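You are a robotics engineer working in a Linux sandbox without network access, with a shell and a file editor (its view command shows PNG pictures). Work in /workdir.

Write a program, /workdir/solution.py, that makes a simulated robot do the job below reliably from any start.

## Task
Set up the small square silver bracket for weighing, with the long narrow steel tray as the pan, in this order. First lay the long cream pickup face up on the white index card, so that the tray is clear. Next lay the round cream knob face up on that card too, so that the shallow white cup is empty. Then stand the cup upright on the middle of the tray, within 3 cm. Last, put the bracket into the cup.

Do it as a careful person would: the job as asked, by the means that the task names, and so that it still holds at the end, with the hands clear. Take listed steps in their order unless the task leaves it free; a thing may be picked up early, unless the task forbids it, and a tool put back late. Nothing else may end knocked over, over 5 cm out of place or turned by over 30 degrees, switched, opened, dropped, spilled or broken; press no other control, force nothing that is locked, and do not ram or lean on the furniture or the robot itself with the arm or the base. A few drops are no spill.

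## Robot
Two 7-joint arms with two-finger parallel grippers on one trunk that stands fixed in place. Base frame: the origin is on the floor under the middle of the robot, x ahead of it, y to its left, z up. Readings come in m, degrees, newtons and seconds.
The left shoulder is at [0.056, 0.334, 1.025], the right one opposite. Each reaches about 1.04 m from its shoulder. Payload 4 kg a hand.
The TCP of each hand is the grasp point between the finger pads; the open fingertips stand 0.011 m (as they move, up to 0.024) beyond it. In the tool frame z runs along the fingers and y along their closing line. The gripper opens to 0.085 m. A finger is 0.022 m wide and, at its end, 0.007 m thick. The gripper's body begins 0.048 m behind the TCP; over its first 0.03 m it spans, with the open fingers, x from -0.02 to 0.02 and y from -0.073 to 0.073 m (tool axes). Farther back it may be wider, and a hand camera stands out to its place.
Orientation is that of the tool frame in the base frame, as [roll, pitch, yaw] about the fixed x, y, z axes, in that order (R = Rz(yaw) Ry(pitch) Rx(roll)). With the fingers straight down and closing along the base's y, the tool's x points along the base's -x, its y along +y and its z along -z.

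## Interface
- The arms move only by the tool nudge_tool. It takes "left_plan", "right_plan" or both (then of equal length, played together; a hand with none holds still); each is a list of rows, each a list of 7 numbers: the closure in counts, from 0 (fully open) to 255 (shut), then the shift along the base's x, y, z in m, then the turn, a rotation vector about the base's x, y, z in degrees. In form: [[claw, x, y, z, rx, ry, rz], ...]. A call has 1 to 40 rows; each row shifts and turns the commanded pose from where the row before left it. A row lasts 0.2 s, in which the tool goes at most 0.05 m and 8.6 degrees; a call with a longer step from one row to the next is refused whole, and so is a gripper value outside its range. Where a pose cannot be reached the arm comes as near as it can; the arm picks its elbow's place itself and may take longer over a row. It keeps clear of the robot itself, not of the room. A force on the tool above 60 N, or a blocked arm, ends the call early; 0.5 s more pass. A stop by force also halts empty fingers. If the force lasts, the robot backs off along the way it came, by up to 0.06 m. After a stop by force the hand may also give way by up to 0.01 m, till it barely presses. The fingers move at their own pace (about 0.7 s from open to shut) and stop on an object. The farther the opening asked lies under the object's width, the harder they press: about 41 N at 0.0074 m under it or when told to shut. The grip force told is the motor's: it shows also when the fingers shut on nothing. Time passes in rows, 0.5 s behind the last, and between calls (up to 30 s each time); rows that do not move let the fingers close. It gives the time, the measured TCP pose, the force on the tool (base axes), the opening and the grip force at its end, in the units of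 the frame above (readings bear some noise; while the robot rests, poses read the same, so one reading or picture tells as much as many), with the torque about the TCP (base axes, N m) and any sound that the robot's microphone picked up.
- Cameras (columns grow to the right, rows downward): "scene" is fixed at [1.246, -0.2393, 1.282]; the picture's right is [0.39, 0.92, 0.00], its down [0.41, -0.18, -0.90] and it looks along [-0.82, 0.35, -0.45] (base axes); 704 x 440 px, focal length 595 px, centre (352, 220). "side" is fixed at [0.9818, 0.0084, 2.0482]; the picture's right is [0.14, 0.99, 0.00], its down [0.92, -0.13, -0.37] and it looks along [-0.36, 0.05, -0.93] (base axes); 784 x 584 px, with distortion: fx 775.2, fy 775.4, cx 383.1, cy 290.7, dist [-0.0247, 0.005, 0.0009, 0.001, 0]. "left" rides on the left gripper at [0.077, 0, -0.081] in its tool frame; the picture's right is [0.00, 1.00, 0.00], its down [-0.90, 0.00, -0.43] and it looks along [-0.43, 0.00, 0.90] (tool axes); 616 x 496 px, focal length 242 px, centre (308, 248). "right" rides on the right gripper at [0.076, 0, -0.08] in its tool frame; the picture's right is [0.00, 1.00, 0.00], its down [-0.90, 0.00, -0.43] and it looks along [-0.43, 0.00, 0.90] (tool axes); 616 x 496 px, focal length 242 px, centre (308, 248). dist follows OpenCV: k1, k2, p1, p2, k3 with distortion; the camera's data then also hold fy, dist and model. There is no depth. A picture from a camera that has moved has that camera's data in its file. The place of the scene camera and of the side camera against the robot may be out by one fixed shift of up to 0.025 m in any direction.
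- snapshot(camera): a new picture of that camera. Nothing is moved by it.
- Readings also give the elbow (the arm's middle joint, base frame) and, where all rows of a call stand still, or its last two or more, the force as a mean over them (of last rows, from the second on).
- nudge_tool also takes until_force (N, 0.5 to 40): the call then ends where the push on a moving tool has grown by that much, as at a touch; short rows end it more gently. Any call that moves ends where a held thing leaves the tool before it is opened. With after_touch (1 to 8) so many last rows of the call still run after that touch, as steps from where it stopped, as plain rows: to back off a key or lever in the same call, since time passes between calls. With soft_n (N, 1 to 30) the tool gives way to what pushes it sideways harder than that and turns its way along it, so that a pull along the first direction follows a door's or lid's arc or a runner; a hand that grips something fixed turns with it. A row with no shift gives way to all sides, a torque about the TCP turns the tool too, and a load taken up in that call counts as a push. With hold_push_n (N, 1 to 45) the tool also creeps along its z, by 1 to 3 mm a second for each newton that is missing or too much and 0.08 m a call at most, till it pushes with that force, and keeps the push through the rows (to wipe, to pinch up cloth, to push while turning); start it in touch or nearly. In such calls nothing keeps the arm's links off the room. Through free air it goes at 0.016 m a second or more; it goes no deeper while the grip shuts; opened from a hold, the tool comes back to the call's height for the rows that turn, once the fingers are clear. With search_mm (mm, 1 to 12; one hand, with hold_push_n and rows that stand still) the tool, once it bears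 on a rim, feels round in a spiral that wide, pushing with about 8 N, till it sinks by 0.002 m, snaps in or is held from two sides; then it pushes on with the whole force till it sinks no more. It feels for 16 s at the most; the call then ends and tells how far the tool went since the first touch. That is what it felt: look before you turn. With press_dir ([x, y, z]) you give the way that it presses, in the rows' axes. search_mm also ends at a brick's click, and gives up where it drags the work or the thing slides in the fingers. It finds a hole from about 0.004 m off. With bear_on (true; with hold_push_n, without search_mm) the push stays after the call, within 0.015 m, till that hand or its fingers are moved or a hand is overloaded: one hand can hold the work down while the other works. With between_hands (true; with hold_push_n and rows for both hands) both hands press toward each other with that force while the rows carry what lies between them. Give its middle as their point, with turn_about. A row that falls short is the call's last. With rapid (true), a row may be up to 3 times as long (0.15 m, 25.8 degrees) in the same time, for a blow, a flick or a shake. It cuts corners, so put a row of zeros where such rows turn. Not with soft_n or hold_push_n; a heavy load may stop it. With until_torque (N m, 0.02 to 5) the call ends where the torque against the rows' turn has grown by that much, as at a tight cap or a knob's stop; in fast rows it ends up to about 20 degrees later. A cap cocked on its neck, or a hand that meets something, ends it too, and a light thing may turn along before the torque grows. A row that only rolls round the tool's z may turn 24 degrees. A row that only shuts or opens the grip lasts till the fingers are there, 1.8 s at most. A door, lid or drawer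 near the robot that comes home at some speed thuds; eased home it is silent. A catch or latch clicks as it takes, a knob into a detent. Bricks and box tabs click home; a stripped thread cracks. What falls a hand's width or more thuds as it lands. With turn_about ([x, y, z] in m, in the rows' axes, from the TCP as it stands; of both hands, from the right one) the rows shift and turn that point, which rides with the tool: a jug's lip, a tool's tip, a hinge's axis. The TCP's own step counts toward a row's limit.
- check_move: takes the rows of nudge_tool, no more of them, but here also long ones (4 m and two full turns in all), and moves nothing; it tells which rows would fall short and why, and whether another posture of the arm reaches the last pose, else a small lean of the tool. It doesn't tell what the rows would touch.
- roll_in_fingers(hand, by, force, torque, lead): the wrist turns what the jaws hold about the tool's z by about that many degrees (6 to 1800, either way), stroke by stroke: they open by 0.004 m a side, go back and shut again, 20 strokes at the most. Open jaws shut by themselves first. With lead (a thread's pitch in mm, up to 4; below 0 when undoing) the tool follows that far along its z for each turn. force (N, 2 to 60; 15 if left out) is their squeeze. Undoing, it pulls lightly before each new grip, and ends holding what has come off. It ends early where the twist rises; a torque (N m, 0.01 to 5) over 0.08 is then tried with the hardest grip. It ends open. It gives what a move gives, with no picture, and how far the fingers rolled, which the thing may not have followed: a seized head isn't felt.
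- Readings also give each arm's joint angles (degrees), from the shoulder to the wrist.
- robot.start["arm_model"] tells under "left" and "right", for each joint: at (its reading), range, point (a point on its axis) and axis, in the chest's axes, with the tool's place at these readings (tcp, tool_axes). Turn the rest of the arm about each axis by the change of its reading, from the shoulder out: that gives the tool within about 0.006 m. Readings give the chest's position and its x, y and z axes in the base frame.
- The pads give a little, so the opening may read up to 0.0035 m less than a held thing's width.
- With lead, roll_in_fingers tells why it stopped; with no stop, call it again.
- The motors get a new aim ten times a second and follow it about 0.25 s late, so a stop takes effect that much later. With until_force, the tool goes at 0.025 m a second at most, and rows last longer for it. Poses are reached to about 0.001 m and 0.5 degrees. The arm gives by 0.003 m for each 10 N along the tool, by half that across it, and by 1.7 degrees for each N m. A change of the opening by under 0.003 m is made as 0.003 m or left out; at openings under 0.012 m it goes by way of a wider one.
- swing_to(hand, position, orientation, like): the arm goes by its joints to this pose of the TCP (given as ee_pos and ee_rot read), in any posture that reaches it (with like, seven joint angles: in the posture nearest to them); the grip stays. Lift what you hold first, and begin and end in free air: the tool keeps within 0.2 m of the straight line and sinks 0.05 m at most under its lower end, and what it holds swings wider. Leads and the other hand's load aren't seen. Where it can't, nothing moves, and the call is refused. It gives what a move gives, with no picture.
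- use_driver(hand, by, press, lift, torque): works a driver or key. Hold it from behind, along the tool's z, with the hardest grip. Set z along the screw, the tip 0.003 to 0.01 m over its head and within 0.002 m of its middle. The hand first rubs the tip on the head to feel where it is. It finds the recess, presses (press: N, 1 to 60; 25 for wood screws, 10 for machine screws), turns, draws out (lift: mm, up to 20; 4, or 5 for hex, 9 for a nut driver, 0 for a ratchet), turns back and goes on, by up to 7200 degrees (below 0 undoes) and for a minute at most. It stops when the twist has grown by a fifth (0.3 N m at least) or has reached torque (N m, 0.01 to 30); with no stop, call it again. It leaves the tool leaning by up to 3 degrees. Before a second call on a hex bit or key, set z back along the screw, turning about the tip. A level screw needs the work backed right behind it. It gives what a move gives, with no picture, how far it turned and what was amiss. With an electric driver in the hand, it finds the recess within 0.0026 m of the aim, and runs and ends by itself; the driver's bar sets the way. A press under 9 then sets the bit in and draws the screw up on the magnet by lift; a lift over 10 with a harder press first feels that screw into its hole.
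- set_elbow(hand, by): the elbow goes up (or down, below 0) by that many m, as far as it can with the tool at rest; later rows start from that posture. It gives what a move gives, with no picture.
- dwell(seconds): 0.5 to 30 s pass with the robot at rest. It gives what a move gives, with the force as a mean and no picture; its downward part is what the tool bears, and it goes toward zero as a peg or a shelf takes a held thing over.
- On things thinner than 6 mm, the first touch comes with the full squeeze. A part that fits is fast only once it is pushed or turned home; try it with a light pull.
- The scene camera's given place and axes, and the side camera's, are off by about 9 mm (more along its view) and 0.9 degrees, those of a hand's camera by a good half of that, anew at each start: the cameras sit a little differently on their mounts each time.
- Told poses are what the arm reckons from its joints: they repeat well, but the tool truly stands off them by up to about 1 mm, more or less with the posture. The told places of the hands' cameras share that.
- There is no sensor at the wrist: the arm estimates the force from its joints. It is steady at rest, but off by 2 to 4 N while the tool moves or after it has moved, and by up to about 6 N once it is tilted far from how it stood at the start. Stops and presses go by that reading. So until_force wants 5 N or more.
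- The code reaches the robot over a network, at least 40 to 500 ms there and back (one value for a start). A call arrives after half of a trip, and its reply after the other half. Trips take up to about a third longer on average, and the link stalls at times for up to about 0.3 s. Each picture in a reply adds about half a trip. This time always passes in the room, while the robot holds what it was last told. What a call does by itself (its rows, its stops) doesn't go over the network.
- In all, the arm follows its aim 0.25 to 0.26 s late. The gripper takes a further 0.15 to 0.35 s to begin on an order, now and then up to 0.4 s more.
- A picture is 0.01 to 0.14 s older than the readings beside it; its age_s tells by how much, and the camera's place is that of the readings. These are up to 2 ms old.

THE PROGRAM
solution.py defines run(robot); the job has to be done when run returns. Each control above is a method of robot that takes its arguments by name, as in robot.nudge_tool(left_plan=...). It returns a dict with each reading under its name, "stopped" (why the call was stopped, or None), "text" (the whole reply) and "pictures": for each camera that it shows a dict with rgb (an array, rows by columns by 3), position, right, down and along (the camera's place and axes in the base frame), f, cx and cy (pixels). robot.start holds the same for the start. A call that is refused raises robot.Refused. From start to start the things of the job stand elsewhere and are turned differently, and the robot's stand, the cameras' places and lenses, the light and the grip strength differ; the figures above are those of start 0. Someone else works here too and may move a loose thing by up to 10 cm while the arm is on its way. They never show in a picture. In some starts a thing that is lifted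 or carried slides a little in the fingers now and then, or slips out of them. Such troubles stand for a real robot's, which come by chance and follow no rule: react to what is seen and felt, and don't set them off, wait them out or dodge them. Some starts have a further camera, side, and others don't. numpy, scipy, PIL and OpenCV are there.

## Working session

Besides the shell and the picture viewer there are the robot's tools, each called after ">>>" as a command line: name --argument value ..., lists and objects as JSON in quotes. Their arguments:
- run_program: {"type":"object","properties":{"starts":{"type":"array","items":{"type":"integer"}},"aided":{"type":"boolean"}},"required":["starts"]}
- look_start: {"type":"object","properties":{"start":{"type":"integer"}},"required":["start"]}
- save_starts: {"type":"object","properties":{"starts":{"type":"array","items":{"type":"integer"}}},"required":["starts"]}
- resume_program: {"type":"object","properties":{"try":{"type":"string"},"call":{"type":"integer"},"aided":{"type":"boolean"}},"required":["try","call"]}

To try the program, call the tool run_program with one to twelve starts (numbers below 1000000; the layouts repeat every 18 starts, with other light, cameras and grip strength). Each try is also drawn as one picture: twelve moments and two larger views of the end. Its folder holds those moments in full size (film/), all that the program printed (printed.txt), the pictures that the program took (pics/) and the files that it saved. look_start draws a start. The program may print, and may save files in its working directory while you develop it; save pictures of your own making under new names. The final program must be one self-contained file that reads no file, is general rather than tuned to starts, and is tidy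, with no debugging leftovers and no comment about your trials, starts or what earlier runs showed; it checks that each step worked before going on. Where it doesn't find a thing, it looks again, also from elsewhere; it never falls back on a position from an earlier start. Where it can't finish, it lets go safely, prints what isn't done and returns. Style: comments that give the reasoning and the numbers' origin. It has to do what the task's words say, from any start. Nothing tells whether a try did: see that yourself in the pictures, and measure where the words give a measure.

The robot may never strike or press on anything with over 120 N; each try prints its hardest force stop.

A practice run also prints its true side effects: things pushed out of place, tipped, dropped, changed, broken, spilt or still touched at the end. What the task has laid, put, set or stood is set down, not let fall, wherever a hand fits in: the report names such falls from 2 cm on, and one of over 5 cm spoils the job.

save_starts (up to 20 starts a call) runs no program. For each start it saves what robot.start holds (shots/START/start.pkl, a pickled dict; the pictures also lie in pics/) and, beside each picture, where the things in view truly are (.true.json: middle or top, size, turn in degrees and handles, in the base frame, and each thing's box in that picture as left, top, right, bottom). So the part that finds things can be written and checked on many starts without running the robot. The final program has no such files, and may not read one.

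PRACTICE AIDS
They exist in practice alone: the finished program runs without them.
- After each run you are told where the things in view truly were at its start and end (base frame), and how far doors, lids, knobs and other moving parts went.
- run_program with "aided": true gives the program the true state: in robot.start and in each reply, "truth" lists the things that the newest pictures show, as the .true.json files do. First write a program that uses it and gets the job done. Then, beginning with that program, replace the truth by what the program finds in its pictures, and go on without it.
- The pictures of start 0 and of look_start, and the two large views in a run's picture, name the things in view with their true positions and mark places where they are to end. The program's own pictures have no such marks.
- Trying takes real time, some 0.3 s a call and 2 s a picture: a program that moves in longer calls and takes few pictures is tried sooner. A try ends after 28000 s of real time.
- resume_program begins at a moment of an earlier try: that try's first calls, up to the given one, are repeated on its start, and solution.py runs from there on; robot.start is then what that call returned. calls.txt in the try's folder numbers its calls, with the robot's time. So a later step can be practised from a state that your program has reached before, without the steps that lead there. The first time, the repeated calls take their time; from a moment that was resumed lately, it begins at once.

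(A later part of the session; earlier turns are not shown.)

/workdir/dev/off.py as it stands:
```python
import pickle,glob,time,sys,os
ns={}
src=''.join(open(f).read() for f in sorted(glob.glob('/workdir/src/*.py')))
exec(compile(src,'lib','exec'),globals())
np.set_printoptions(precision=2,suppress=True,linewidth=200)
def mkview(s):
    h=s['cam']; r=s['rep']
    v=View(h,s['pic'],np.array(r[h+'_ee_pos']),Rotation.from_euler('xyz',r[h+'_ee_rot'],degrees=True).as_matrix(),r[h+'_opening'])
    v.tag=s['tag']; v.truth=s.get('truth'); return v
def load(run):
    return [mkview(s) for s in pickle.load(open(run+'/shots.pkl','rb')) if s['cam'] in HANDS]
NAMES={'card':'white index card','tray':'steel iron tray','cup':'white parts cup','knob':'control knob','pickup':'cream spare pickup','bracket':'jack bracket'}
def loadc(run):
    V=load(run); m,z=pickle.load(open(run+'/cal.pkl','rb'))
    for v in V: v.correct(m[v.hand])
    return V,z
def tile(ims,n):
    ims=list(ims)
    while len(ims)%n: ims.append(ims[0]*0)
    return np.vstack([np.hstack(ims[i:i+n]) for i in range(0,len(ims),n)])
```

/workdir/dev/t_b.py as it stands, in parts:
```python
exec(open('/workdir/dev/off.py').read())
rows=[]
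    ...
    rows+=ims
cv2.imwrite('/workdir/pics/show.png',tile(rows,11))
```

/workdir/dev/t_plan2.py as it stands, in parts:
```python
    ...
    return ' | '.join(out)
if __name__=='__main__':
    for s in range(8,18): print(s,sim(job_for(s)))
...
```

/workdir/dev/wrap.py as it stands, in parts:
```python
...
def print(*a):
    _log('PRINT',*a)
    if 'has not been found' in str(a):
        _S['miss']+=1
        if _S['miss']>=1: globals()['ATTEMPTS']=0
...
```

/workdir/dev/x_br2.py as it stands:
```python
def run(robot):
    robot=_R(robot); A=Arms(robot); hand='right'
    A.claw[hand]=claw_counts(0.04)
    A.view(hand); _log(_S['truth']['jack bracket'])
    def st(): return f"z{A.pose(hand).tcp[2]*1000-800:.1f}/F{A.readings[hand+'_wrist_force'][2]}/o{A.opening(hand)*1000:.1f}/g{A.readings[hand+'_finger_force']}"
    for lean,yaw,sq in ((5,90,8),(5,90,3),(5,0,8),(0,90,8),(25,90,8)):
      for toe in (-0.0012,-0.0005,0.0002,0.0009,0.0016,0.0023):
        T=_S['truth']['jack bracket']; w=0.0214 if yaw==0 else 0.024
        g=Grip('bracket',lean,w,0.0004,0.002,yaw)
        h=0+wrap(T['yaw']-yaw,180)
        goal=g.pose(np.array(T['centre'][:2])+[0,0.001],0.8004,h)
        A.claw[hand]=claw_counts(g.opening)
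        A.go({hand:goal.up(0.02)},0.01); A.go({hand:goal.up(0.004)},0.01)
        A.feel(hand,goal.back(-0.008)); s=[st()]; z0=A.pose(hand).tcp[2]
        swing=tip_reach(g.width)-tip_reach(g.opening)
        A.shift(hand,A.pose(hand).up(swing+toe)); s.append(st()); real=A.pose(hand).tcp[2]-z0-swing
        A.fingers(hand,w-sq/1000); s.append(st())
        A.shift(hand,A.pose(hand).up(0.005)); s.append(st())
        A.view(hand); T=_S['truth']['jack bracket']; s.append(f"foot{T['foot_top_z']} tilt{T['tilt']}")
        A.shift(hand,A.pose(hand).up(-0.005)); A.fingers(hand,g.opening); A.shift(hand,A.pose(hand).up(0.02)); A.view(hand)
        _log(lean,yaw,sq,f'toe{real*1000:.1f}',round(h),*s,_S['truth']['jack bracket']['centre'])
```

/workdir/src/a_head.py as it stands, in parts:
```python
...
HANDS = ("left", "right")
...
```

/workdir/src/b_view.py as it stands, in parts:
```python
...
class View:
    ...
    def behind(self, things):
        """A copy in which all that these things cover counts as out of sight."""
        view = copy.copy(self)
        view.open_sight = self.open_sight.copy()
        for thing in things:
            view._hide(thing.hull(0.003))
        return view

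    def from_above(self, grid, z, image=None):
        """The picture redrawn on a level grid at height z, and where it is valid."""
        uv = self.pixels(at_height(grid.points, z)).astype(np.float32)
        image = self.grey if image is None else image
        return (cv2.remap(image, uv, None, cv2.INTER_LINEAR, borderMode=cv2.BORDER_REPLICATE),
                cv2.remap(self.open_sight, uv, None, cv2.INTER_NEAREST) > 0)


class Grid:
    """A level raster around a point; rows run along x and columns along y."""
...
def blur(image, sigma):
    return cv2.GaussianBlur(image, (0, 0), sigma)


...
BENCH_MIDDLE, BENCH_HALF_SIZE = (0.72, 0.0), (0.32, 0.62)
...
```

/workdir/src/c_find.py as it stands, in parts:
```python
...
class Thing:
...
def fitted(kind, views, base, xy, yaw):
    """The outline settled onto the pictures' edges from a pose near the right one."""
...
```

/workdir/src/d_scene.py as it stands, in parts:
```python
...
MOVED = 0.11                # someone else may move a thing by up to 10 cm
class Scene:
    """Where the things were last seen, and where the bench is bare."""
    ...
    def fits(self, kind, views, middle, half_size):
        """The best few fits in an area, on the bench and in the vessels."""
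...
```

```bash
cd /workdir && grep RES runs/016_start6/log.txt
```

```text
[253.3 c57] RES 5 90 3 23 -0.2>1.2 | 0.1>3.5 FAIL | -0.2>3.8 FAIL | 1.1>1.8 | 1.0>3.7 FAIL | 0.5>0.8 | 1.0>1.7 | 2.1>2.4
[325.2 c113] RES 15 90 8 28 -0.5>0.2 | -0.3>0.5 | -0.3>0.2 | 0.8>-0.0 | 0.5>0.6 | 0.8>0.8 | 0.9>0.9 | 1.8>1.7
[397.9 c169] RES 15 90 3 23 -0.4>0.3 | -0.7>-0.2 | -0.4>0.4 | 0.7>0.9 | 0.8>0.8 | 0.7>0.8 | 0.9>1.1 | 1.9>2.0
[470.4 c225] RES 25 90 8 27 -1.4>0.3 | -0.4>0.1 | -0.3>-0.0 | 1.0>1.0 | 0.6>0.6 | 1.0>1.0 | 0.8>1.1 | 1.8>2.0
[543.3 c281] RES 25 90 3 26 -1.4>-0.0 | -0.1>0.5 | 0.4>0.5 | -0.3>0.6 | -0.1>0.4 | 0.4>0.4 | 0.5>0.8 | 1.9>1.8
[619.1 c337] RES 5 0 8 -62 -1.1>0.1 | -0.3>0.3 | -0.2>0.4 | 0.4>0.4 | 1.0>1.2 | 0.8>1.1 | 0.9>1.1 | 2.2>1.3
[687.1 c393] RES 5 0 3 -63 -1.1>0.2 FAIL | -1.1>-0.2 FAIL | -0.9>-0.9 FAIL | -1.1>-0.7 FAIL | 0.4>0.3 FAIL | 1.1>1.1 FAIL | 0.8>0.9 FAIL | 2.1>2.1 FAIL
[757.6 c449] RES 15 0 3 -62 -1.0>0.1 FAIL | -0.4>0.1 FAIL | 0.1>0.4 FAIL | -0.0>0.3 FAIL | 0.9>1.0 FAIL | 1.2>1.1 FAIL | 1.1>1.2 FAIL | 2.3>2.2 FAIL
[831.8 c505] RES 40 90 3 30 -1.2>0.2 | -0.7>-0.2 | -0.0>0.1 | -0.5>-0.0 | -0.4>0.3 | 0.8>0.5 | 0.5>0.6 | 1.4>1.5
[904.7 c561] RES 0 90 2 30 -0.5>0.1 | -0.5>0.1 | -0.3>0.3 | 0.7>0.2 | 0.7>0.4 | 0.9>0.9 | 0.5>1.5 | 1.6>1.3
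```

```bash
cd /workdir && grep -vE "feel" runs/016_start6/log.txt | cut -c1-170 | head -60
```

```text
[187.7 c6]    TRUE MOVE jack bracket [0.723, -0.275, 0.802] 117.0 -> [0.722, -0.272, 0.802] 117.0 tilt 0
[195.9 c12]    TRUE MOVE jack bracket [0.722, -0.272, 0.802] 117.0 -> [0.722, -0.275, 0.802] 113.0 tilt 0
[195.9 c12]    STOP: stopped in row 3 (right hand): the held thing left the tool; the commanded pose is now the [([0.7235, -0.2718, 0.8283], [0.6, -0.4, 2.4])]
[205.2 c19]    STOP: stopped in row 3 (right hand): the held thing left the tool; the commanded pose is now the [([0.7234, -0.274, 0.8284], [-0.1, -0.1, 2.2])]
[223.4 c33]    STOP: stopped in row 3 (right hand): the held thing left the tool; the commanded pose is now the [([0.7255, -0.2791, 0.8284], [-0.3, 0.8, 0.9])]
[253.3 c57] RES 5 90 3 23 -0.2>1.2 | 0.1>3.5 FAIL | -0.2>3.8 FAIL | 1.1>1.8 | 1.0>3.7 FAIL | 0.5>0.8 | 1.0>1.7 | 2.1>2.4
[325.2 c113] RES 15 90 8 28 -0.5>0.2 | -0.3>0.5 | -0.3>0.2 | 0.8>-0.0 | 0.5>0.6 | 0.8>0.8 | 0.9>0.9 | 1.8>1.7
[397.9 c169] RES 15 90 3 23 -0.4>0.3 | -0.7>-0.2 | -0.4>0.4 | 0.7>0.9 | 0.8>0.8 | 0.7>0.8 | 0.9>1.1 | 1.9>2.0
[470.4 c225] RES 25 90 8 27 -1.4>0.3 | -0.4>0.1 | -0.3>-0.0 | 1.0>1.0 | 0.6>0.6 | 1.0>1.0 | 0.8>1.1 | 1.8>2.0
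[543.3 c281] RES 25 90 3 26 -1.4>-0.0 | -0.1>0.5 | 0.4>0.5 | -0.3>0.6 | -0.1>0.4 | 0.4>0.4 | 0.5>0.8 | 1.9>1.8
[619.1 c337] RES 5 0 8 -62 -1.1>0.1 | -0.3>0.3 | -0.2>0.4 | 0.4>0.4 | 1.0>1.2 | 0.8>1.1 | 0.9>1.1 | 2.2>1.3
[625.7 c341]    TRUE MOVE cream spare pickup [0.674, -0.23, 0.808] 91.0 -> [0.678, -0.229, 0.808] 91.0 tilt 0
[625.7 c341]    TRUE MOVE white index card [0.658, -0.239, 0.8] -90.0 -> [0.662, -0.238, 0.8] -89.0 tilt 0
[625.7 c341]    TRUE MOVE control knob [0.639, -0.202, 0.806] -95.0 -> [0.643, -0.201, 0.806] -94.0 tilt 0
[625.7 c341]    TRUE MOVE jack bracket [0.714, -0.255, 0.802] 118.0 -> [0.722, -0.252, 0.811] 118.0 tilt 92
[625.7 c341]    STOP: stopped in row 3 (right hand): the held thing left the tool; the commanded pose is now the [([0.7155, -0.2558, 0.8252], [-0.7, 0.1, 3.5])]
[633.8 c348]    TRUE MOVE nine volt battery [0.759, -0.22, 0.808] -86.0 -> [0.753, -0.224, 0.812] -85.0 tilt 16
[635.4 c349]    TRUE MOVE nine volt battery [0.753, -0.224, 0.812] -85.0 -> [0.759, -0.22, 0.808] -86.0 tilt 0
[687.1 c393] RES 5 0 3 -63 -1.1>0.2 FAIL | -1.1>-0.2 FAIL | -0.9>-0.9 FAIL | -1.1>-0.7 FAIL | 0.4>0.3 FAIL | 1.1>1.1 FAIL | 0.8>0.9 FAIL | 2.1>2.1 FAIL
[757.6 c449] RES 15 0 3 -62 -1.0>0.1 FAIL | -0.4>0.1 FAIL | 0.1>0.4 FAIL | -0.0>0.3 FAIL | 0.9>1.0 FAIL | 1.2>1.1 FAIL | 1.1>1.2 FAIL | 2.3>2.2 FAIL
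[766.4 c453]    TRUE MOVE jack bracket [0.722, -0.252, 0.81] 118.0 -> [0.72, -0.25, 0.811] 118.0 tilt 90
[831.8 c505] RES 40 90 3 30 -1.2>0.2 | -0.7>-0.2 | -0.0>0.1 | -0.5>-0.0 | -0.4>0.3 | 0.8>0.5 | 0.5>0.6 | 1.4>1.5
[904.7 c561] RES 0 90 2 30 -0.5>0.1 | -0.5>0.1 | -0.3>0.3 | 0.7>0.2 | 0.7>0.4 | 0.9>0.9 | 0.5>1.5 | 1.6>1.3
```

View /workdir/runs/016_start6/film.png

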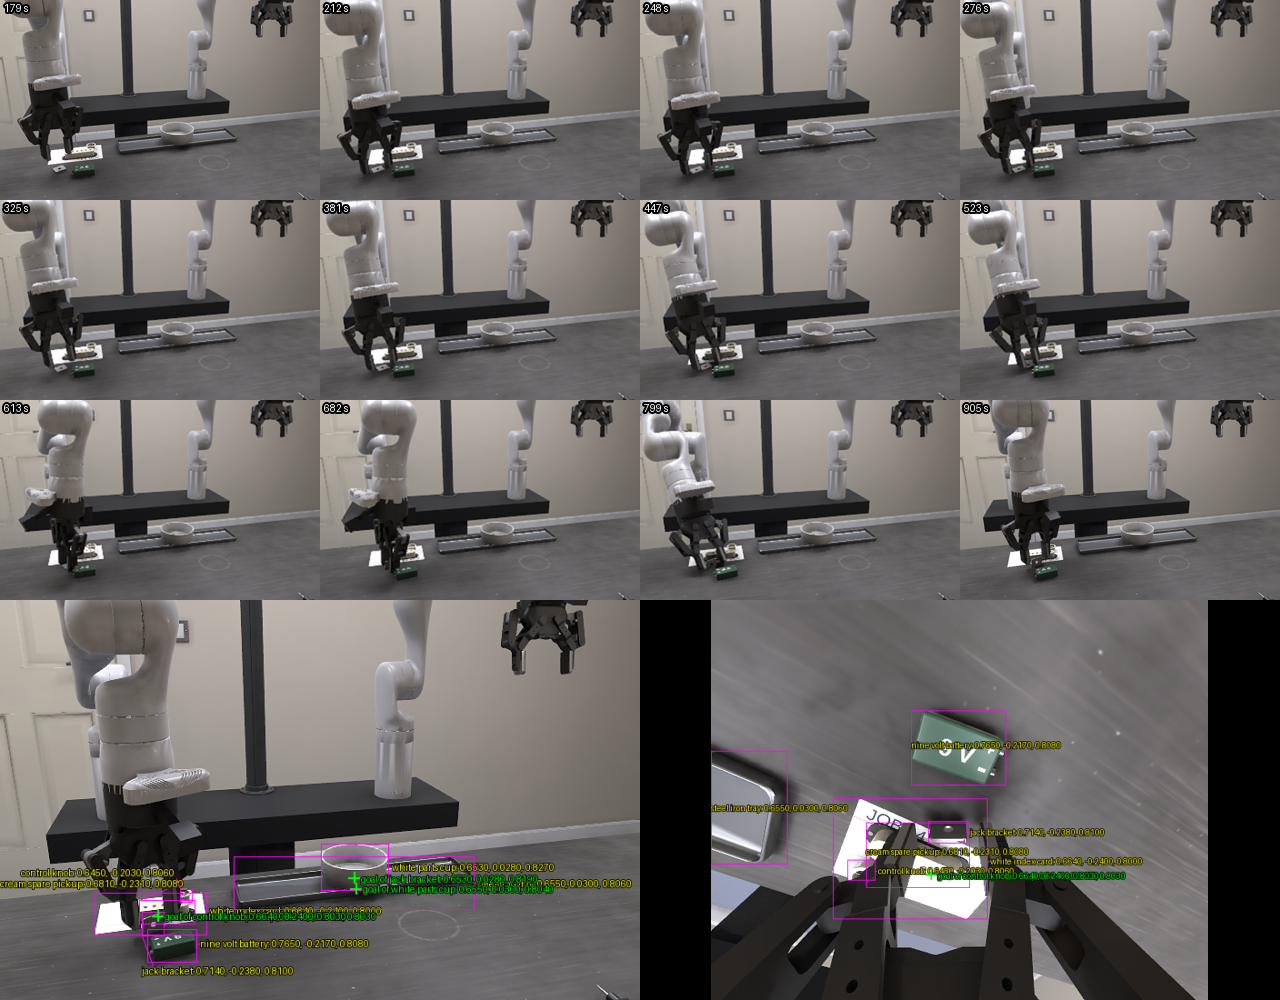

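```bash
cd /workdir
cat > /tmp/z.py <<'EOF'
exec(open('/workdir/dev/off.py').read())
for run in sorted(glob.glob('runs/01[23]_*'),key=lambda s:int(s.split('start')[1])):
    V,z=loadc(run); out=[]
    for h in HANDS:
        v=[v for v in V[:12] if v.hand==h]
        out.append(f"{h[0]} med{np.median([np.median(x.grey[:250]) for x in v]):.0f} sat{np.mean([(x.grey[:280]>248).mean() for x in v])*100:.1f}%")
    print(run[5:],*out)
V,z=loadc('runs/013_start19'); ims=[]
for k in ('knob','pickup'):
  T=V[11].truth[NAMES[k]]
  for i in range(12):
    g=Grid(T['centre'][:2],0.05,0.0005); im,val=V[i].from_above(g,T['foot_top_z'][1],V[i].rgb); im=(im*val[...,None])[:,:,::-1].copy(); cv2.putText(im,f'{i}',(5,18),0,0.6,(0,0,255),1); ims.append(im)
cv2.imwrite('/workdir/pics/show.png',tile(ims,6))
EOF
python3 /tmp/z.py
```

```text
012_start2 l med104 sat0.4% r med103 sat1.1%
012_start3 l med96 sat0.0% r med118 sat3.8%
012_start4 l med107 sat0.6% r med107 sat1.4%
013_start5 l med108 sat2.7% r med102 sat2.4%
013_start6 l med126 sat3.4% r med110 sat0.6%
013_start7 l med134 sat4.2% r med128 sat5.7%
012_start8 l med146 sat4.5% r med136 sat1.9%
013_start9 l med94 sat0.0% r med105 sat2.7%
013_start10 l med101 sat0.1% r med106 sat2.7%
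013_start11 l med118 sat3.1% r med112 sat2.9%
013_start12 l med92 sat0.0% r med115 sat4.7%
013_start13 l med94 sat0.8% r med98 sat1.9%
013_start14 l med103 sat0.4% r med102 sat2.2%
012_start15 l med120 sat0.2% r med122 sat2.9%
013_start16 l med110 sat0.3% r med111 sat2.3%
012_start18 l med111 sat1.0% r med128 sat4.9%
013_start19 l med189 sat9.1% r med136 sat6.5%
013_start21 l med102 sat0.6% r med95 sat1.1%
```

View /workdir/pics/show.png

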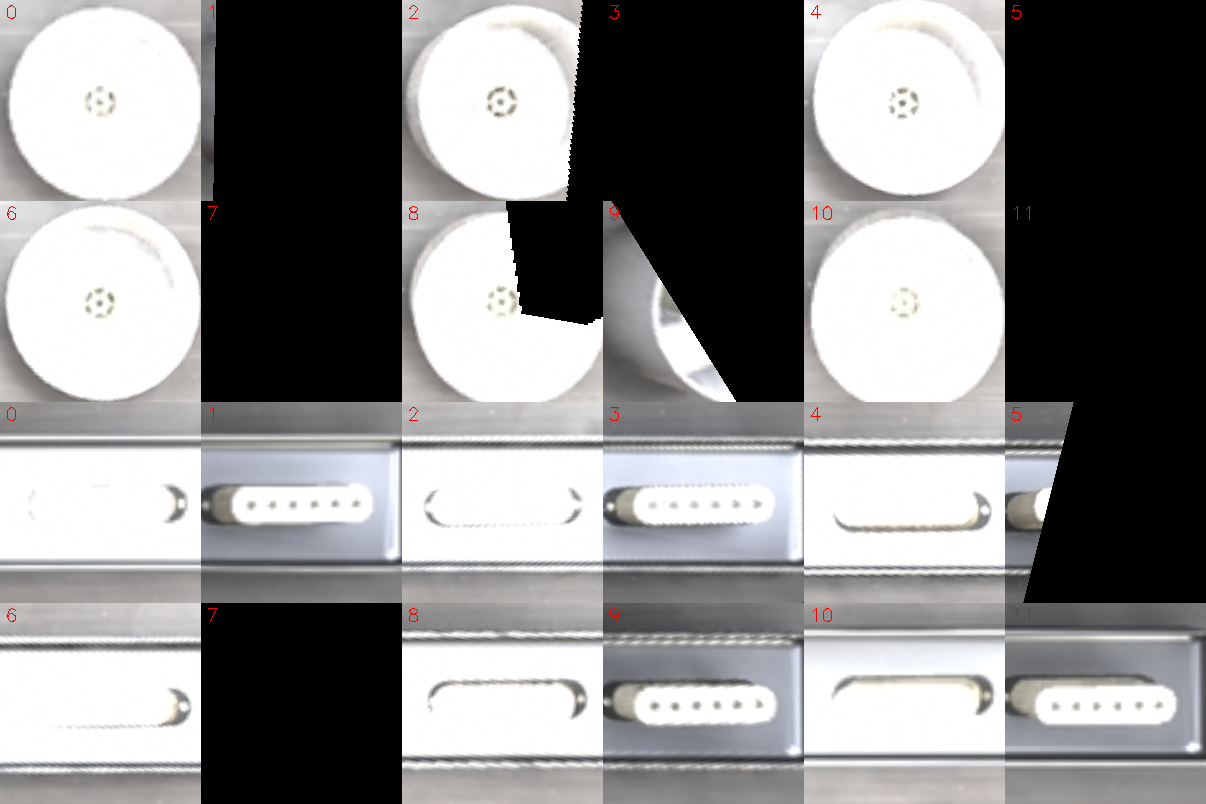

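>>> save_starts --starts '[2000,2001,2002,2003,2004,2005,2006,2007,2008,2009,2010,2011,2012,2013,2014,2015,2016,2017,2018,2019]'

```text
shots/2000: start.pkl, pics/000_scene.true.json, pics/000_right.true.json, pics/000_left.true.json, pics/000_side.true.json
shots/2001: start.pkl, pics/000_scene.true.json, pics/000_right.true.json, pics/000_left.true.json, pics/000_side.true.json
shots/2002: start.pkl, pics/000_scene.true.json, pics/000_right.true.json, pics/000_left.true.json, pics/000_side.true.json
shots/2003: start.pkl, pics/000_scene.true.json, pics/000_right.true.json, pics/000_left.true.json, pics/000_side.true.json
shots/2004: start.pkl, pics/000_scene.true.json, pics/000_right.true.json, pics/000_left.true.json, pics/000_side.true.json
shots/2005: start.pkl, pics/000_scene.true.json, pics/000_right.true.json, pics/000_left.true.json, pics/000_side.true.json
shots/2006: start.pkl, pics/000_scene.true.json, pics/000_right.true.json, pics/000_left.true.json, pics/000_side.true.json
shots/2007: start.pkl, pics/000_scene.true.json, pics/000_right.true.json, pics/000_left.true.json, pics/000_side.true.json
shots/2008: start.pkl, pics/000_scene.true.json, pics/000_right.true.json, pics/000_left.true.json, pics/000_side.true.json
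shots/2009: start.pkl, pics/000_scene.true.json, pics/000_right.true.json, pics/000_left.true.json, pics/000_side.true.json
shots/2010: start.pkl, pics/000_scene.true.json, pics/000_right.true.json, pics/000_left.true.json, pics/000_side.true.json
shots/2011: start.pkl, pics/000_scene.true.json, pics/000_right.true.json, pics/000_left.true.json, pics/000_side.true.json
shots/2012: start.pkl, pics/000_scene.true.json, pics/000_right.true.json, pics/000_left.true.json, pics/000_side.true.json
shots/2013: start.pkl, pics/000_scene.true.json, pics/000_right.true.json, pics/000_left.true.json, pics/000_side.true.json
shots/2014: start.pkl, pics/000_scene.true.json, pics/000_right.true.json, pics/000_left.true.json, pics/000_side.true.json
shots/2015: start.pkl, pics/000_scene.true.json, pics/000_right.true.json, pics/000_left.true.json, pics/000_side.true.json
shots/2016: start.pkl, pics/000_scene.true.json, pics/000_right.true.json, pics/000_left.true.json, pics/000_side.true.json
shots/2017: start.pkl, pics/000_scene.true.json, pics/000_right.true.json, pics/000_left.true.json, pics/000_side.true.json
shots/2018: start.pkl, pics/000_scene.true.json, pics/000_right.true.json, pics/000_left.true.json, pics/000_side.true.json
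shots/2019: start.pkl, pics/000_scene.true.json, pics/000_right.true.json, pics/000_left.true.json, pics/000_side.true.json
```

>>> save_starts --starts '[2020,2021,2022,2023,2024,2025,2026,2027,2028,2029,2030,2031,2032,2033,2034,2035,2036,2037,2038,2039]'

```text
shots/2020: start.pkl, pics/000_scene.true.json, pics/000_right.true.json, pics/000_left.true.json, pics/000_side.true.json
shots/2021: start.pkl, pics/000_scene.true.json, pics/000_right.true.json, pics/000_left.true.json, pics/000_side.true.json
shots/2022: start.pkl, pics/000_scene.true.json, pics/000_right.true.json, pics/000_left.true.json, pics/000_side.true.json
shots/2023: start.pkl, pics/000_scene.true.json, pics/000_right.true.json, pics/000_left.true.json, pics/000_side.true.json
shots/2024: start.pkl, pics/000_scene.true.json, pics/000_right.true.json, pics/000_left.true.json, pics/000_side.true.json
shots/2025: start.pkl, pics/000_scene.true.json, pics/000_right.true.json, pics/000_left.true.json, pics/000_side.true.json
shots/2026: start.pkl, pics/000_scene.true.json, pics/000_right.true.json, pics/000_left.true.json, pics/000_side.true.json
shots/2027: start.pkl, pics/000_scene.true.json, pics/000_right.true.json, pics/000_left.true.json, pics/000_side.true.json
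shots/2028: start.pkl, pics/000_scene.true.json, pics/000_right.true.json, pics/000_left.true.json, pics/000_side.true.json
shots/2029: start.pkl, pics/000_scene.true.json, pics/000_right.true.json, pics/000_left.true.json, pics/000_side.true.json
shots/2030: start.pkl, pics/000_scene.true.json, pics/000_right.true.json, pics/000_left.true.json, pics/000_side.true.json
shots/2031: start.pkl, pics/000_scene.true.json, pics/000_right.true.json, pics/000_left.true.json, pics/000_side.true.json
shots/2032: start.pkl, pics/000_scene.true.json, pics/000_right.true.json, pics/000_left.true.json, pics/000_side.true.json
shots/2033: start.pkl, pics/000_scene.true.json, pics/000_right.true.json, pics/000_left.true.json, pics/000_side.true.json
shots/2034: start.pkl, pics/000_scene.true.json, pics/000_right.true.json, pics/000_left.true.json, pics/000_side.true.json
shots/2035: start.pkl, pics/000_scene.true.json, pics/000_right.true.json, pics/000_left.true.json, pics/000_side.true.json
shots/2036: start.pkl, pics/000_scene.true.json, pics/000_right.true.json, pics/000_left.true.json, pics/000_side.true.json
shots/2037: start.pkl, pics/000_scene.true.json, pics/000_right.true.json, pics/000_left.true.json, pics/000_side.true.json
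shots/2038: start.pkl, pics/000_scene.true.json, pics/000_right.true.json, pics/000_left.true.json, pics/000_side.true.json
shots/2039: start.pkl, pics/000_scene.true.json, pics/000_right.true.json, pics/000_left.true.json, pics/000_side.true.json
```

>>> save_starts --starts '[2040,2041,2042,2043,2044,2045,2046,2047,2048,2049,2050,2051,2052,2053,2054,2055,2056,2057,2058,2059]'

```text
shots/2040: start.pkl, pics/000_scene.true.json, pics/000_right.true.json, pics/000_left.true.json, pics/000_side.true.json
shots/2041: start.pkl, pics/000_scene.true.json, pics/000_right.true.json, pics/000_left.true.json, pics/000_side.true.json
shots/2042: start.pkl, pics/000_scene.true.json, pics/000_right.true.json, pics/000_left.true.json, pics/000_side.true.json
shots/2043: start.pkl, pics/000_scene.true.json, pics/000_right.true.json, pics/000_left.true.json, pics/000_side.true.json
shots/2044: start.pkl, pics/000_scene.true.json, pics/000_right.true.json, pics/000_left.true.json, pics/000_side.true.json
shots/2045: start.pkl, pics/000_scene.true.json, pics/000_right.true.json, pics/000_left.true.json, pics/000_side.true.json
shots/2046: start.pkl, pics/000_scene.true.json, pics/000_right.true.json, pics/000_left.true.json, pics/000_side.true.json
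shots/2047: start.pkl, pics/000_scene.true.json, pics/000_right.true.json, pics/000_left.true.json, pics/000_side.true.json
shots/2048: start.pkl, pics/000_scene.true.json, pics/000_right.true.json, pics/000_left.true.json, pics/000_side.true.json
shots/2049: start.pkl, pics/000_scene.true.json, pics/000_right.true.json, pics/000_left.true.json, pics/000_side.true.json
shots/2050: start.pkl, pics/000_scene.true.json, pics/000_right.true.json, pics/000_left.true.json, pics/000_side.true.json
shots/2051: start.pkl, pics/000_scene.true.json, pics/000_right.true.json, pics/000_left.true.json, pics/000_side.true.json
shots/2052: start.pkl, pics/000_scene.true.json, pics/000_right.true.json, pics/000_left.true.json, pics/000_side.true.json
shots/2053: start.pkl, pics/000_scene.true.json, pics/000_right.true.json, pics/000_left.true.json, pics/000_side.true.json
shots/2054: start.pkl, pics/000_scene.true.json, pics/000_right.true.json, pics/000_left.true.json, pics/000_side.true.json
shots/2055: start.pkl, pics/000_scene.true.json, pics/000_right.true.json, pics/000_left.true.json, pics/000_side.true.json
shots/2056: start.pkl, pics/000_scene.true.json, pics/000_right.true.json, pics/000_left.true.json, pics/000_side.true.json
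shots/2057: start.pkl, pics/000_scene.true.json, pics/000_right.true.json, pics/000_left.true.json, pics/000_side.true.json
shots/2058: start.pkl, pics/000_scene.true.json, pics/000_right.true.json, pics/000_left.true.json, pics/000_side.true.json
shots/2059: start.pkl, pics/000_scene.true.json, pics/000_right.true.json, pics/000_left.true.json, pics/000_side.true.json
```

```bash
cd /workdir && cat > /tmp/z.py <<'EOF'
import cv2,glob,numpy as np,os
R=[]
for d in glob.glob('shots/*'):
    for h in ('left','right'):
        im=cv2.imread(f'{d}/pics/000_{h}.png'); g=cv2.cvtColor(im,cv2.COLOR_BGR2GRAY).astype(np.float32)
        n=np.median(np.abs(g-cv2.blur(g,(3,3)))[:150])
        R.append((np.median(g[:150]),(g[:280]>248).mean()*100,n,np.abs(cv2.Laplacian(cv2.blur(g,(2,2)),cv2.CV_32F))[300:].ravel().copy(),os.path.basename(d),h,im))
R=[(a,b,n,np.percentile(l,99.5),s,h,im) for a,b,n,l,s,h,im in R]
sel=[]
for name,k,rev in (('bright',0,1),('dark',0,0),('sat',1,1),('noisy',2,1),('blurry',3,0)):
    S=sorted(R,key=lambda r:r[k],reverse=bool(rev))
    print(name,[(r[4],r[5][0],round(float(r[k]),1)) for r in S[:9]], 'median',np.median([r[k] for r in R]))
    if name!='noisy': sel+=S[:4]
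ims=[]
for r in sel:
    im=r[6][:300].copy(); cv2.putText(im,r[4]+r[5],(5,22),0,0.8,(0,0,255),2); ims.append(cv2.resize(im,None,fx=0.7,fy=0.7,interpolation=cv2.INTER_AREA))
cv2.imwrite('pics/show.png',np.vstack([np.hstack(ims[i:i+4]) for i in range(0,16,4)]))
print(len(R))
EOF
python3 /tmp/z.py
```

```text
bright [('19', 'l', 218.0), ('2047', 'r', 185.0), ('8', 'l', 177.0), ('2005', 'l', 174.0), ('5003', 'l', 174.0), ('2014', 'l', 168.0), ('2037', 'l', 168.0), ('2059', 'l', 167.0), ('2039', 'r', 165.0)] median 132.5
dark [('777778', 'l', 95.0), ('2036', 'r', 101.0), ('22', 'r', 103.0), ('12', 'l', 103.0), ('2056', 'l', 104.0), ('2055', 'r', 107.0), ('2018', 'l', 108.0), ('2004', 'l', 108.0), ('2021', 'r', 108.0)] median 132.5
sat [('2038', 'l', 2.2), ('2037', 'l', 2.2), ('3', 'r', 2.0), ('5002', 'r', 1.9), ('5002', 'l', 1.8), ('2047', 'r', 1.8), ('2037', 'r', 1.6), ('2019', 'r', 1.6), ('21', 'r', 1.5)] median 0.008696660482374767
noisy [('2052', 'l', 2.1), ('2031', 'l', 2.0), ('101', 'l', 2.0), ('2012', 'l', 1.9), ('2001', 'r', 1.8), ('103', 'r', 1.8), ('2055', 'l', 1.8), ('5', 'l', 1.8), ('2000', 'r', 1.8)] median 1.1111145
blurry [('2011', 'r', 24.2), ('22', 'r', 31.0), ('2056', 'l', 31.0), ('2056', 'r', 31.5), ('2046', 'r', 32.5), ('2036', 'l', 32.8), ('2023', 'r', 33.2), ('2006', 'r', 34.0), ('9', 'l', 34.0)] median 70.166016
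196
```

View /workdir/pics/show.png

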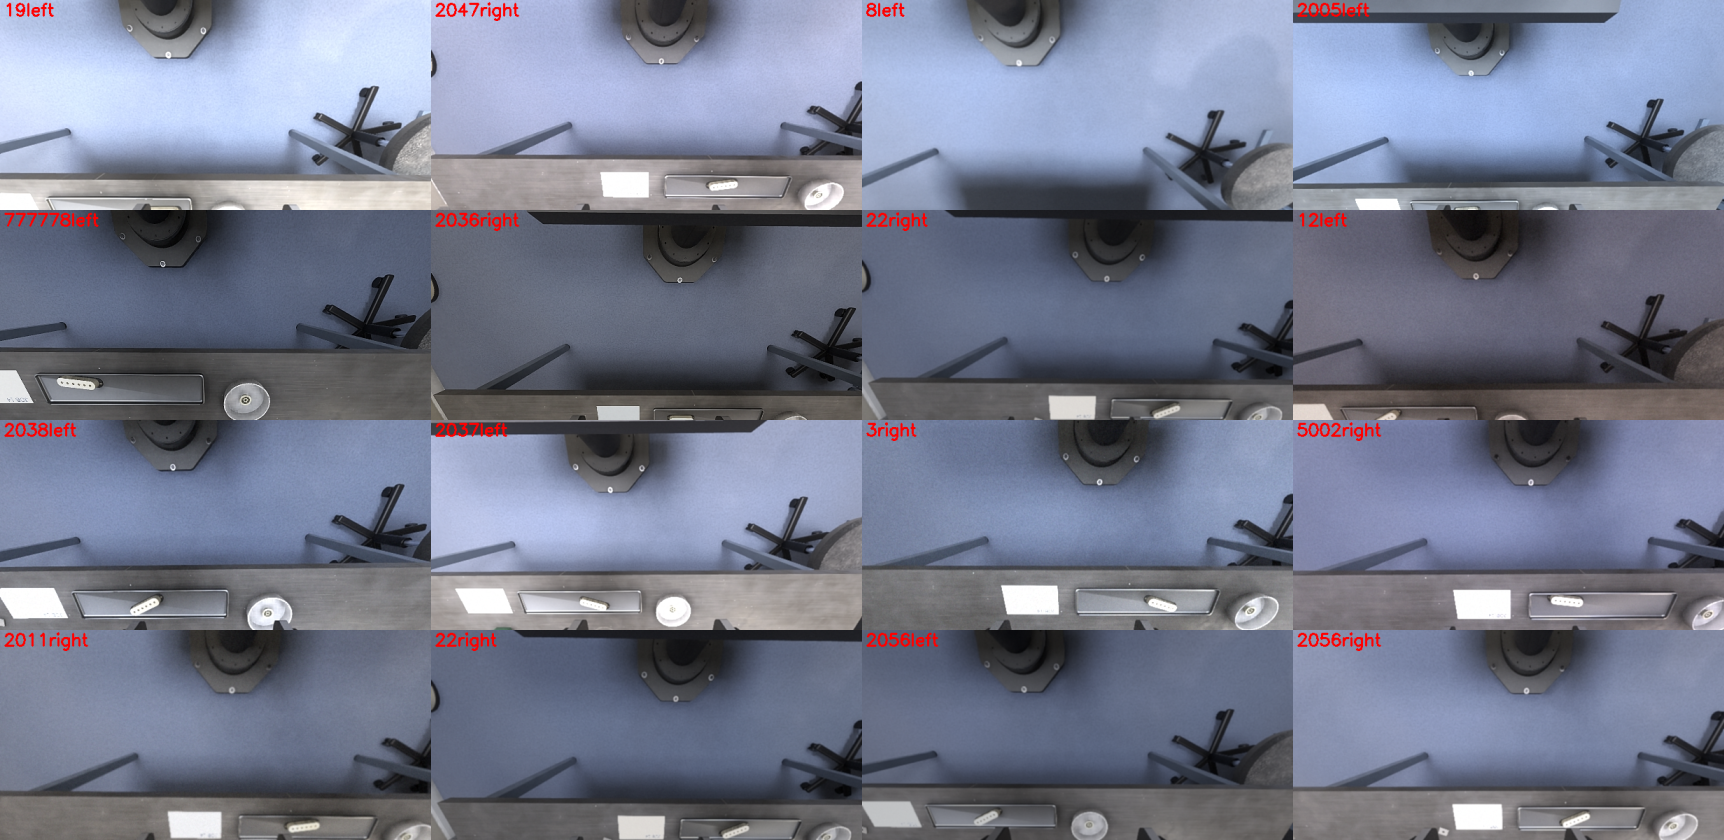

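```bash
cd /workdir && nproc && free -g | head -2
cat > dev/bench.py <<'EOF'
# score of the true pose in each recorded look. usage: bench.py runs-glob kinds [patch.py]
exec(open('/workdir/dev/off.py').read())
from multiprocessing import Pool
cv2.setNumThreads(1)
for p in sys.argv[3:]:
    if p.endswith('.py'): exec(open(p).read())
KINDS=sys.argv[2].split(',') if sys.argv[2]!='all' else list(NAMES)
def records(run):
    V,z=loadc(run); seen=set()
    for r in pickle.load(open(run+'/finds.pkl','rb')):
        key=(r['kind'],r['last'],r['n'])
        if r['kind'] not in KINDS or key in seen: continue
        seen.add(key)
        views=V[r['last']-r['n']+1:r['last']+1]; tr=views[-1].truth
        if not tr or NAMES[r['kind']] not in tr: continue
        sc=Scene(z); sc.things={k:Thing(k,*t) for k,t in r['things'].items()}
        if r['held']: views=[v.behind([sc.things[r['held']]]) for v in views]
        yield r,views,sc,tr[NAMES[r['kind']]]
def one(run):
    out=[]
    for r,views,sc,T in records(run):
        k=r['kind']
        if k in('card','tray'): views=[v.behind([sc.things[n] for n in('cup','pickup') if n in sc.things]) for v in views]
        xy=np.array(T['centre'][:2]); base=T['foot_top_z'][0]+sc.bench-0.8
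        if 8<T['tilt']<172: continue
        f=max((fitted(k,views,base,xy+d,T['yaw']) for d in ([0,0],[0,0.001])),key=lambda f:f.score)
        false=0,None
        if 'false' in sys.argv:
            area=(BENCH_MIDDLE,BENCH_HALF_SIZE) if r['n']>1 else (xy,MOVED)
            vs=[v.behind([Thing(k,xy,T['yaw'],base)]) for v in views]
            g=max(sc.fits(k,vs,*area),key=lambda f:f.score); false=g.score,g.xy-xy
        out.append((k,'%d'%r['n'] if r['n']>1 else views[0].tag.split()[0],f.score,f.seen,np.linalg.norm(f.xy-xy)*1000,run.split('/')[-1].replace('_start','s'),r['last'],*false))
    return out
if __name__=='__main__':
    runs=[d for p in sys.argv[1].split(',') for d in glob.glob(f'/workdir/runs/{p}*') if os.path.exists(d+'/finds.pkl')]
    R=sum(Pool().map(one,runs,1),[])
    for key in sorted({r[:2] for r in R}):
        S=sorted([r for r in R if r[:2]==key],key=lambda r:r[2]); F=max(S,key=lambda r:r[7])
        print(f"{key[0]:7s} {key[1]:8s} n{len(S):3d} med{np.median([r[2] for r in S]):.2f} err{np.median([r[4] for r in S]):.1f}/{max(r[4] for r in S):.1f} low:",' '.join(f"{r[2]:.2f}/{r[3]:.2f}({r[5]}#{r[6]})" for r in S[:4]),f"FALSE {F[7]:.2f}({F[5]}#{F[6]}) {F[8]}" if F[7] else '')
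EOF
time python3 dev/bench.py 012,013 all
```

```text
2
               total        used        free      shared  buff/cache   available
Mem:               3           0           3           0           0           3
bracket 12       n 29 med0.81 err1.2/2.1 low: 0.35/1.00(012s8#43) 0.40/1.00(012s8#59) 0.42/1.00(012s18#43) 0.46/1.00(012s15#59) 
bracket 4        n 40 med0.41 err1.4/2.8 low: 0.12/1.00(013s21#66) 0.27/1.00(012s8#47) 0.28/1.00(013s6#75) 0.28/1.00(012s15#47) 
bracket laid     n 14 med0.78 err0.9/2.4 low: 0.63/1.00(012s18#27) 0.66/1.00(013s16#33) 0.67/1.00(012s15#27) 0.70/1.00(012s3#33) 
bracket overview n 14 med0.77 err1.5/2.3 low: 0.46/1.00(013s6#42) 0.66/1.00(013s6#83) 0.67/1.00(013s6#76) 0.67/1.00(013s6#65) 
bracket pick     n 46 med0.89 err1.2/1.8 low: 0.24/1.00(013s6#52) 0.34/1.00(013s6#51) 0.60/1.00(013s6#70) 0.71/1.00(013s6#77) 
card    12       n 29 med0.76 err1.3/2.7 low: 0.69/1.00(013s19#11) 0.72/1.00(012s18#43) 0.72/1.00(013s12#11) 0.74/1.00(012s8#43) 
card    4        n 43 med0.78 err1.4/2.7 low: 0.68/1.00(013s19#15) 0.72/1.00(012s8#47) 0.75/1.00(012s8#31) 0.75/1.00(012s15#31) 
card    carry    n 34 med0.79 err1.2/2.5 low: 0.67/0.46(013s6#14) 0.69/0.46(013s9#14) 0.70/0.47(013s5#18) 0.70/0.50(012s8#14) 
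cup     12       n 29 med0.70 err1.3/2.2 low: 0.43/1.00(013s19#11) 0.56/1.00(012s18#43) 0.59/1.00(012s8#11) 0.59/1.00(013s7#11) 
cup     4        n 43 med0.71 err1.4/3.8 low: 0.34/1.00(013s21#43) 0.36/1.00(013s6#63) 0.41/1.00(013s19#15) 0.58/1.00(012s8#47) 
cup     carry    n 14 med0.57 err1.3/2.1 low: 0.52/0.54(013s9#26) 0.54/0.50(013s7#26) 0.54/0.50(013s10#27) 0.55/0.52(012s8#26) 
cup     laid     n 27 med0.72 err1.5/3.2 low: 0.63/1.00(013s7#23) 0.67/1.00(013s13#23) 0.68/1.00(012s3#29) 0.69/1.00(013s10#24) 
cup     overview n  1 med0.21 err2.1/2.1 low: 0.21/1.00(013s6#64) 
cup     pick     n 54 med0.71 err1.7/3.8 low: 0.26/1.00(013s6#66) 0.32/0.75(013s6#67) 0.35/0.73(013s21#60) 0.42/0.99(013s21#59) 
knob    12       n 30 med0.67 err1.2/2.3 low: 0.41/1.00(013s19#11) 0.42/1.00(013s19#27) 0.54/1.00(012s18#43) 0.55/1.00(012s18#59) 
knob    4        n 43 med0.64 err1.2/2.6 low: 0.36/1.00(013s19#15) 0.57/1.00(012s2#31) 0.57/1.00(012s4#31) 0.57/1.00(013s7#31) 
knob    laid     n 17 med0.74 err1.1/2.5 low: 0.67/1.00(012s8#19) 0.69/1.00(013s12#19) 0.70/1.00(012s15#19) 0.70/1.00(012s3#25) 
knob    pick     n 34 med0.82 err1.4/1.9 low: 0.73/1.00(013s7#17) 0.74/1.00(012s18#17) 0.76/1.00(012s3#23) 0.77/1.00(013s10#17) 
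pickup  12       n 30 med0.53 err1.3/2.6 low: 0.37/1.00(012s18#43) 0.37/1.00(013s19#11) 0.37/1.00(012s18#59) 0.39/1.00(013s19#27) 
pickup  4        n 43 med0.50 err1.3/2.6 low: 0.39/1.00(012s8#47) 0.41/1.00(012s8#31) 0.43/1.00(012s18#47) 0.43/1.00(013s7#31) 
pickup  laid     n 17 med0.73 err1.2/2.6 low: 0.42/1.00(013s16#21) 0.44/1.00(013s11#15) 0.48/1.00(012s4#15) 0.48/1.00(012s2#15) 
pickup  pick     n 38 med0.65 err1.2/2.7 low: 0.31/1.00(013s16#19) 0.32/1.00(013s11#13) 0.38/1.00(012s15#13) 0.39/1.00(012s8#13) 
tray    12       n 29 med0.65 err1.1/2.3 low: 0.54/0.86(012s18#43) 0.55/0.87(012s8#59) 0.56/0.86(012s8#43) 0.56/1.00(012s8#11) 
tray    4        n 43 med0.57 err1.5/2.2 low: 0.45/0.85(013s11#31) 0.49/0.86(012s8#31) 0.49/0.86(013s13#31) 0.50/0.86(012s4#31) 
tray    carry    n 28 med0.57 err1.3/5.1 low: 0.24/0.22(013s12#46) 0.24/0.22(013s12#78) 0.25/0.22(013s12#54) 0.25/0.22(013s12#62) 
tray    overview n  2 med0.84 err0.9/0.9 low: 0.84/0.65(013s14#32) 0.84/0.71(013s13#32) 
real	0m26.878s
user	0m41.493s
sys	0m6.930s
```

```bash
cd /workdir && cat > dev/crop.py <<'EOF'
# crop.py kind:run#idx ... -> rectified crops with the true outline
exec(open('/workdir/dev/off.py').read())
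ims=[]; C={}
for a in sys.argv[2:]:
    k,rest=a.split(':'); run,i=rest.split('#'); run='/workdir/runs/'+run.replace('s','_start',1)
    if run not in C: C.clear(); C[run]=loadc(run)
    V,z=C[run]; v=V[int(i)]; T=v.truth[NAMES[k]]
    half={'tray':0.19,'card':0.09,'cup':0.07,'pickup':0.06}.get(k,0.04)
    g=Grid(T['centre'][:2],half,half/150); im,val=v.from_above(g,T['foot_top_z'][1],v.rgb)
    im=(im*(0.4+0.6*val[...,None])).astype(np.uint8)[:301,:301,::-1][::-1,::-1].copy(); cv2.putText(im,a,(3,14),0,0.5,(0,0,255),1); ims.append(im)
cv2.imwrite('/workdir/pics/show.png',tile(ims,int(sys.argv[1])))
EOF
python3 dev/crop.py 6 pickup:013s16#19 pickup:013s16#21 pickup:013s11#13 pickup:013s11#15 pickup:012s15#13 pickup:012s8#13 pickup:012s8#45 pickup:012s4#15 bracket:013s6#52 bracket:013s6#51 bracket:013s6#42 bracket:013s6#70 bracket:013s21#66 bracket:012s8#47 bracket:012s8#46 bracket:012s18#27 tray:013s12#46 tray:013s11#31 tray:013s11#30 tray:013s11#29 tray:013s11#28 tray:013s5#22 cup:013s19#14 cup:013s6#64
```

```text
(no output)
```

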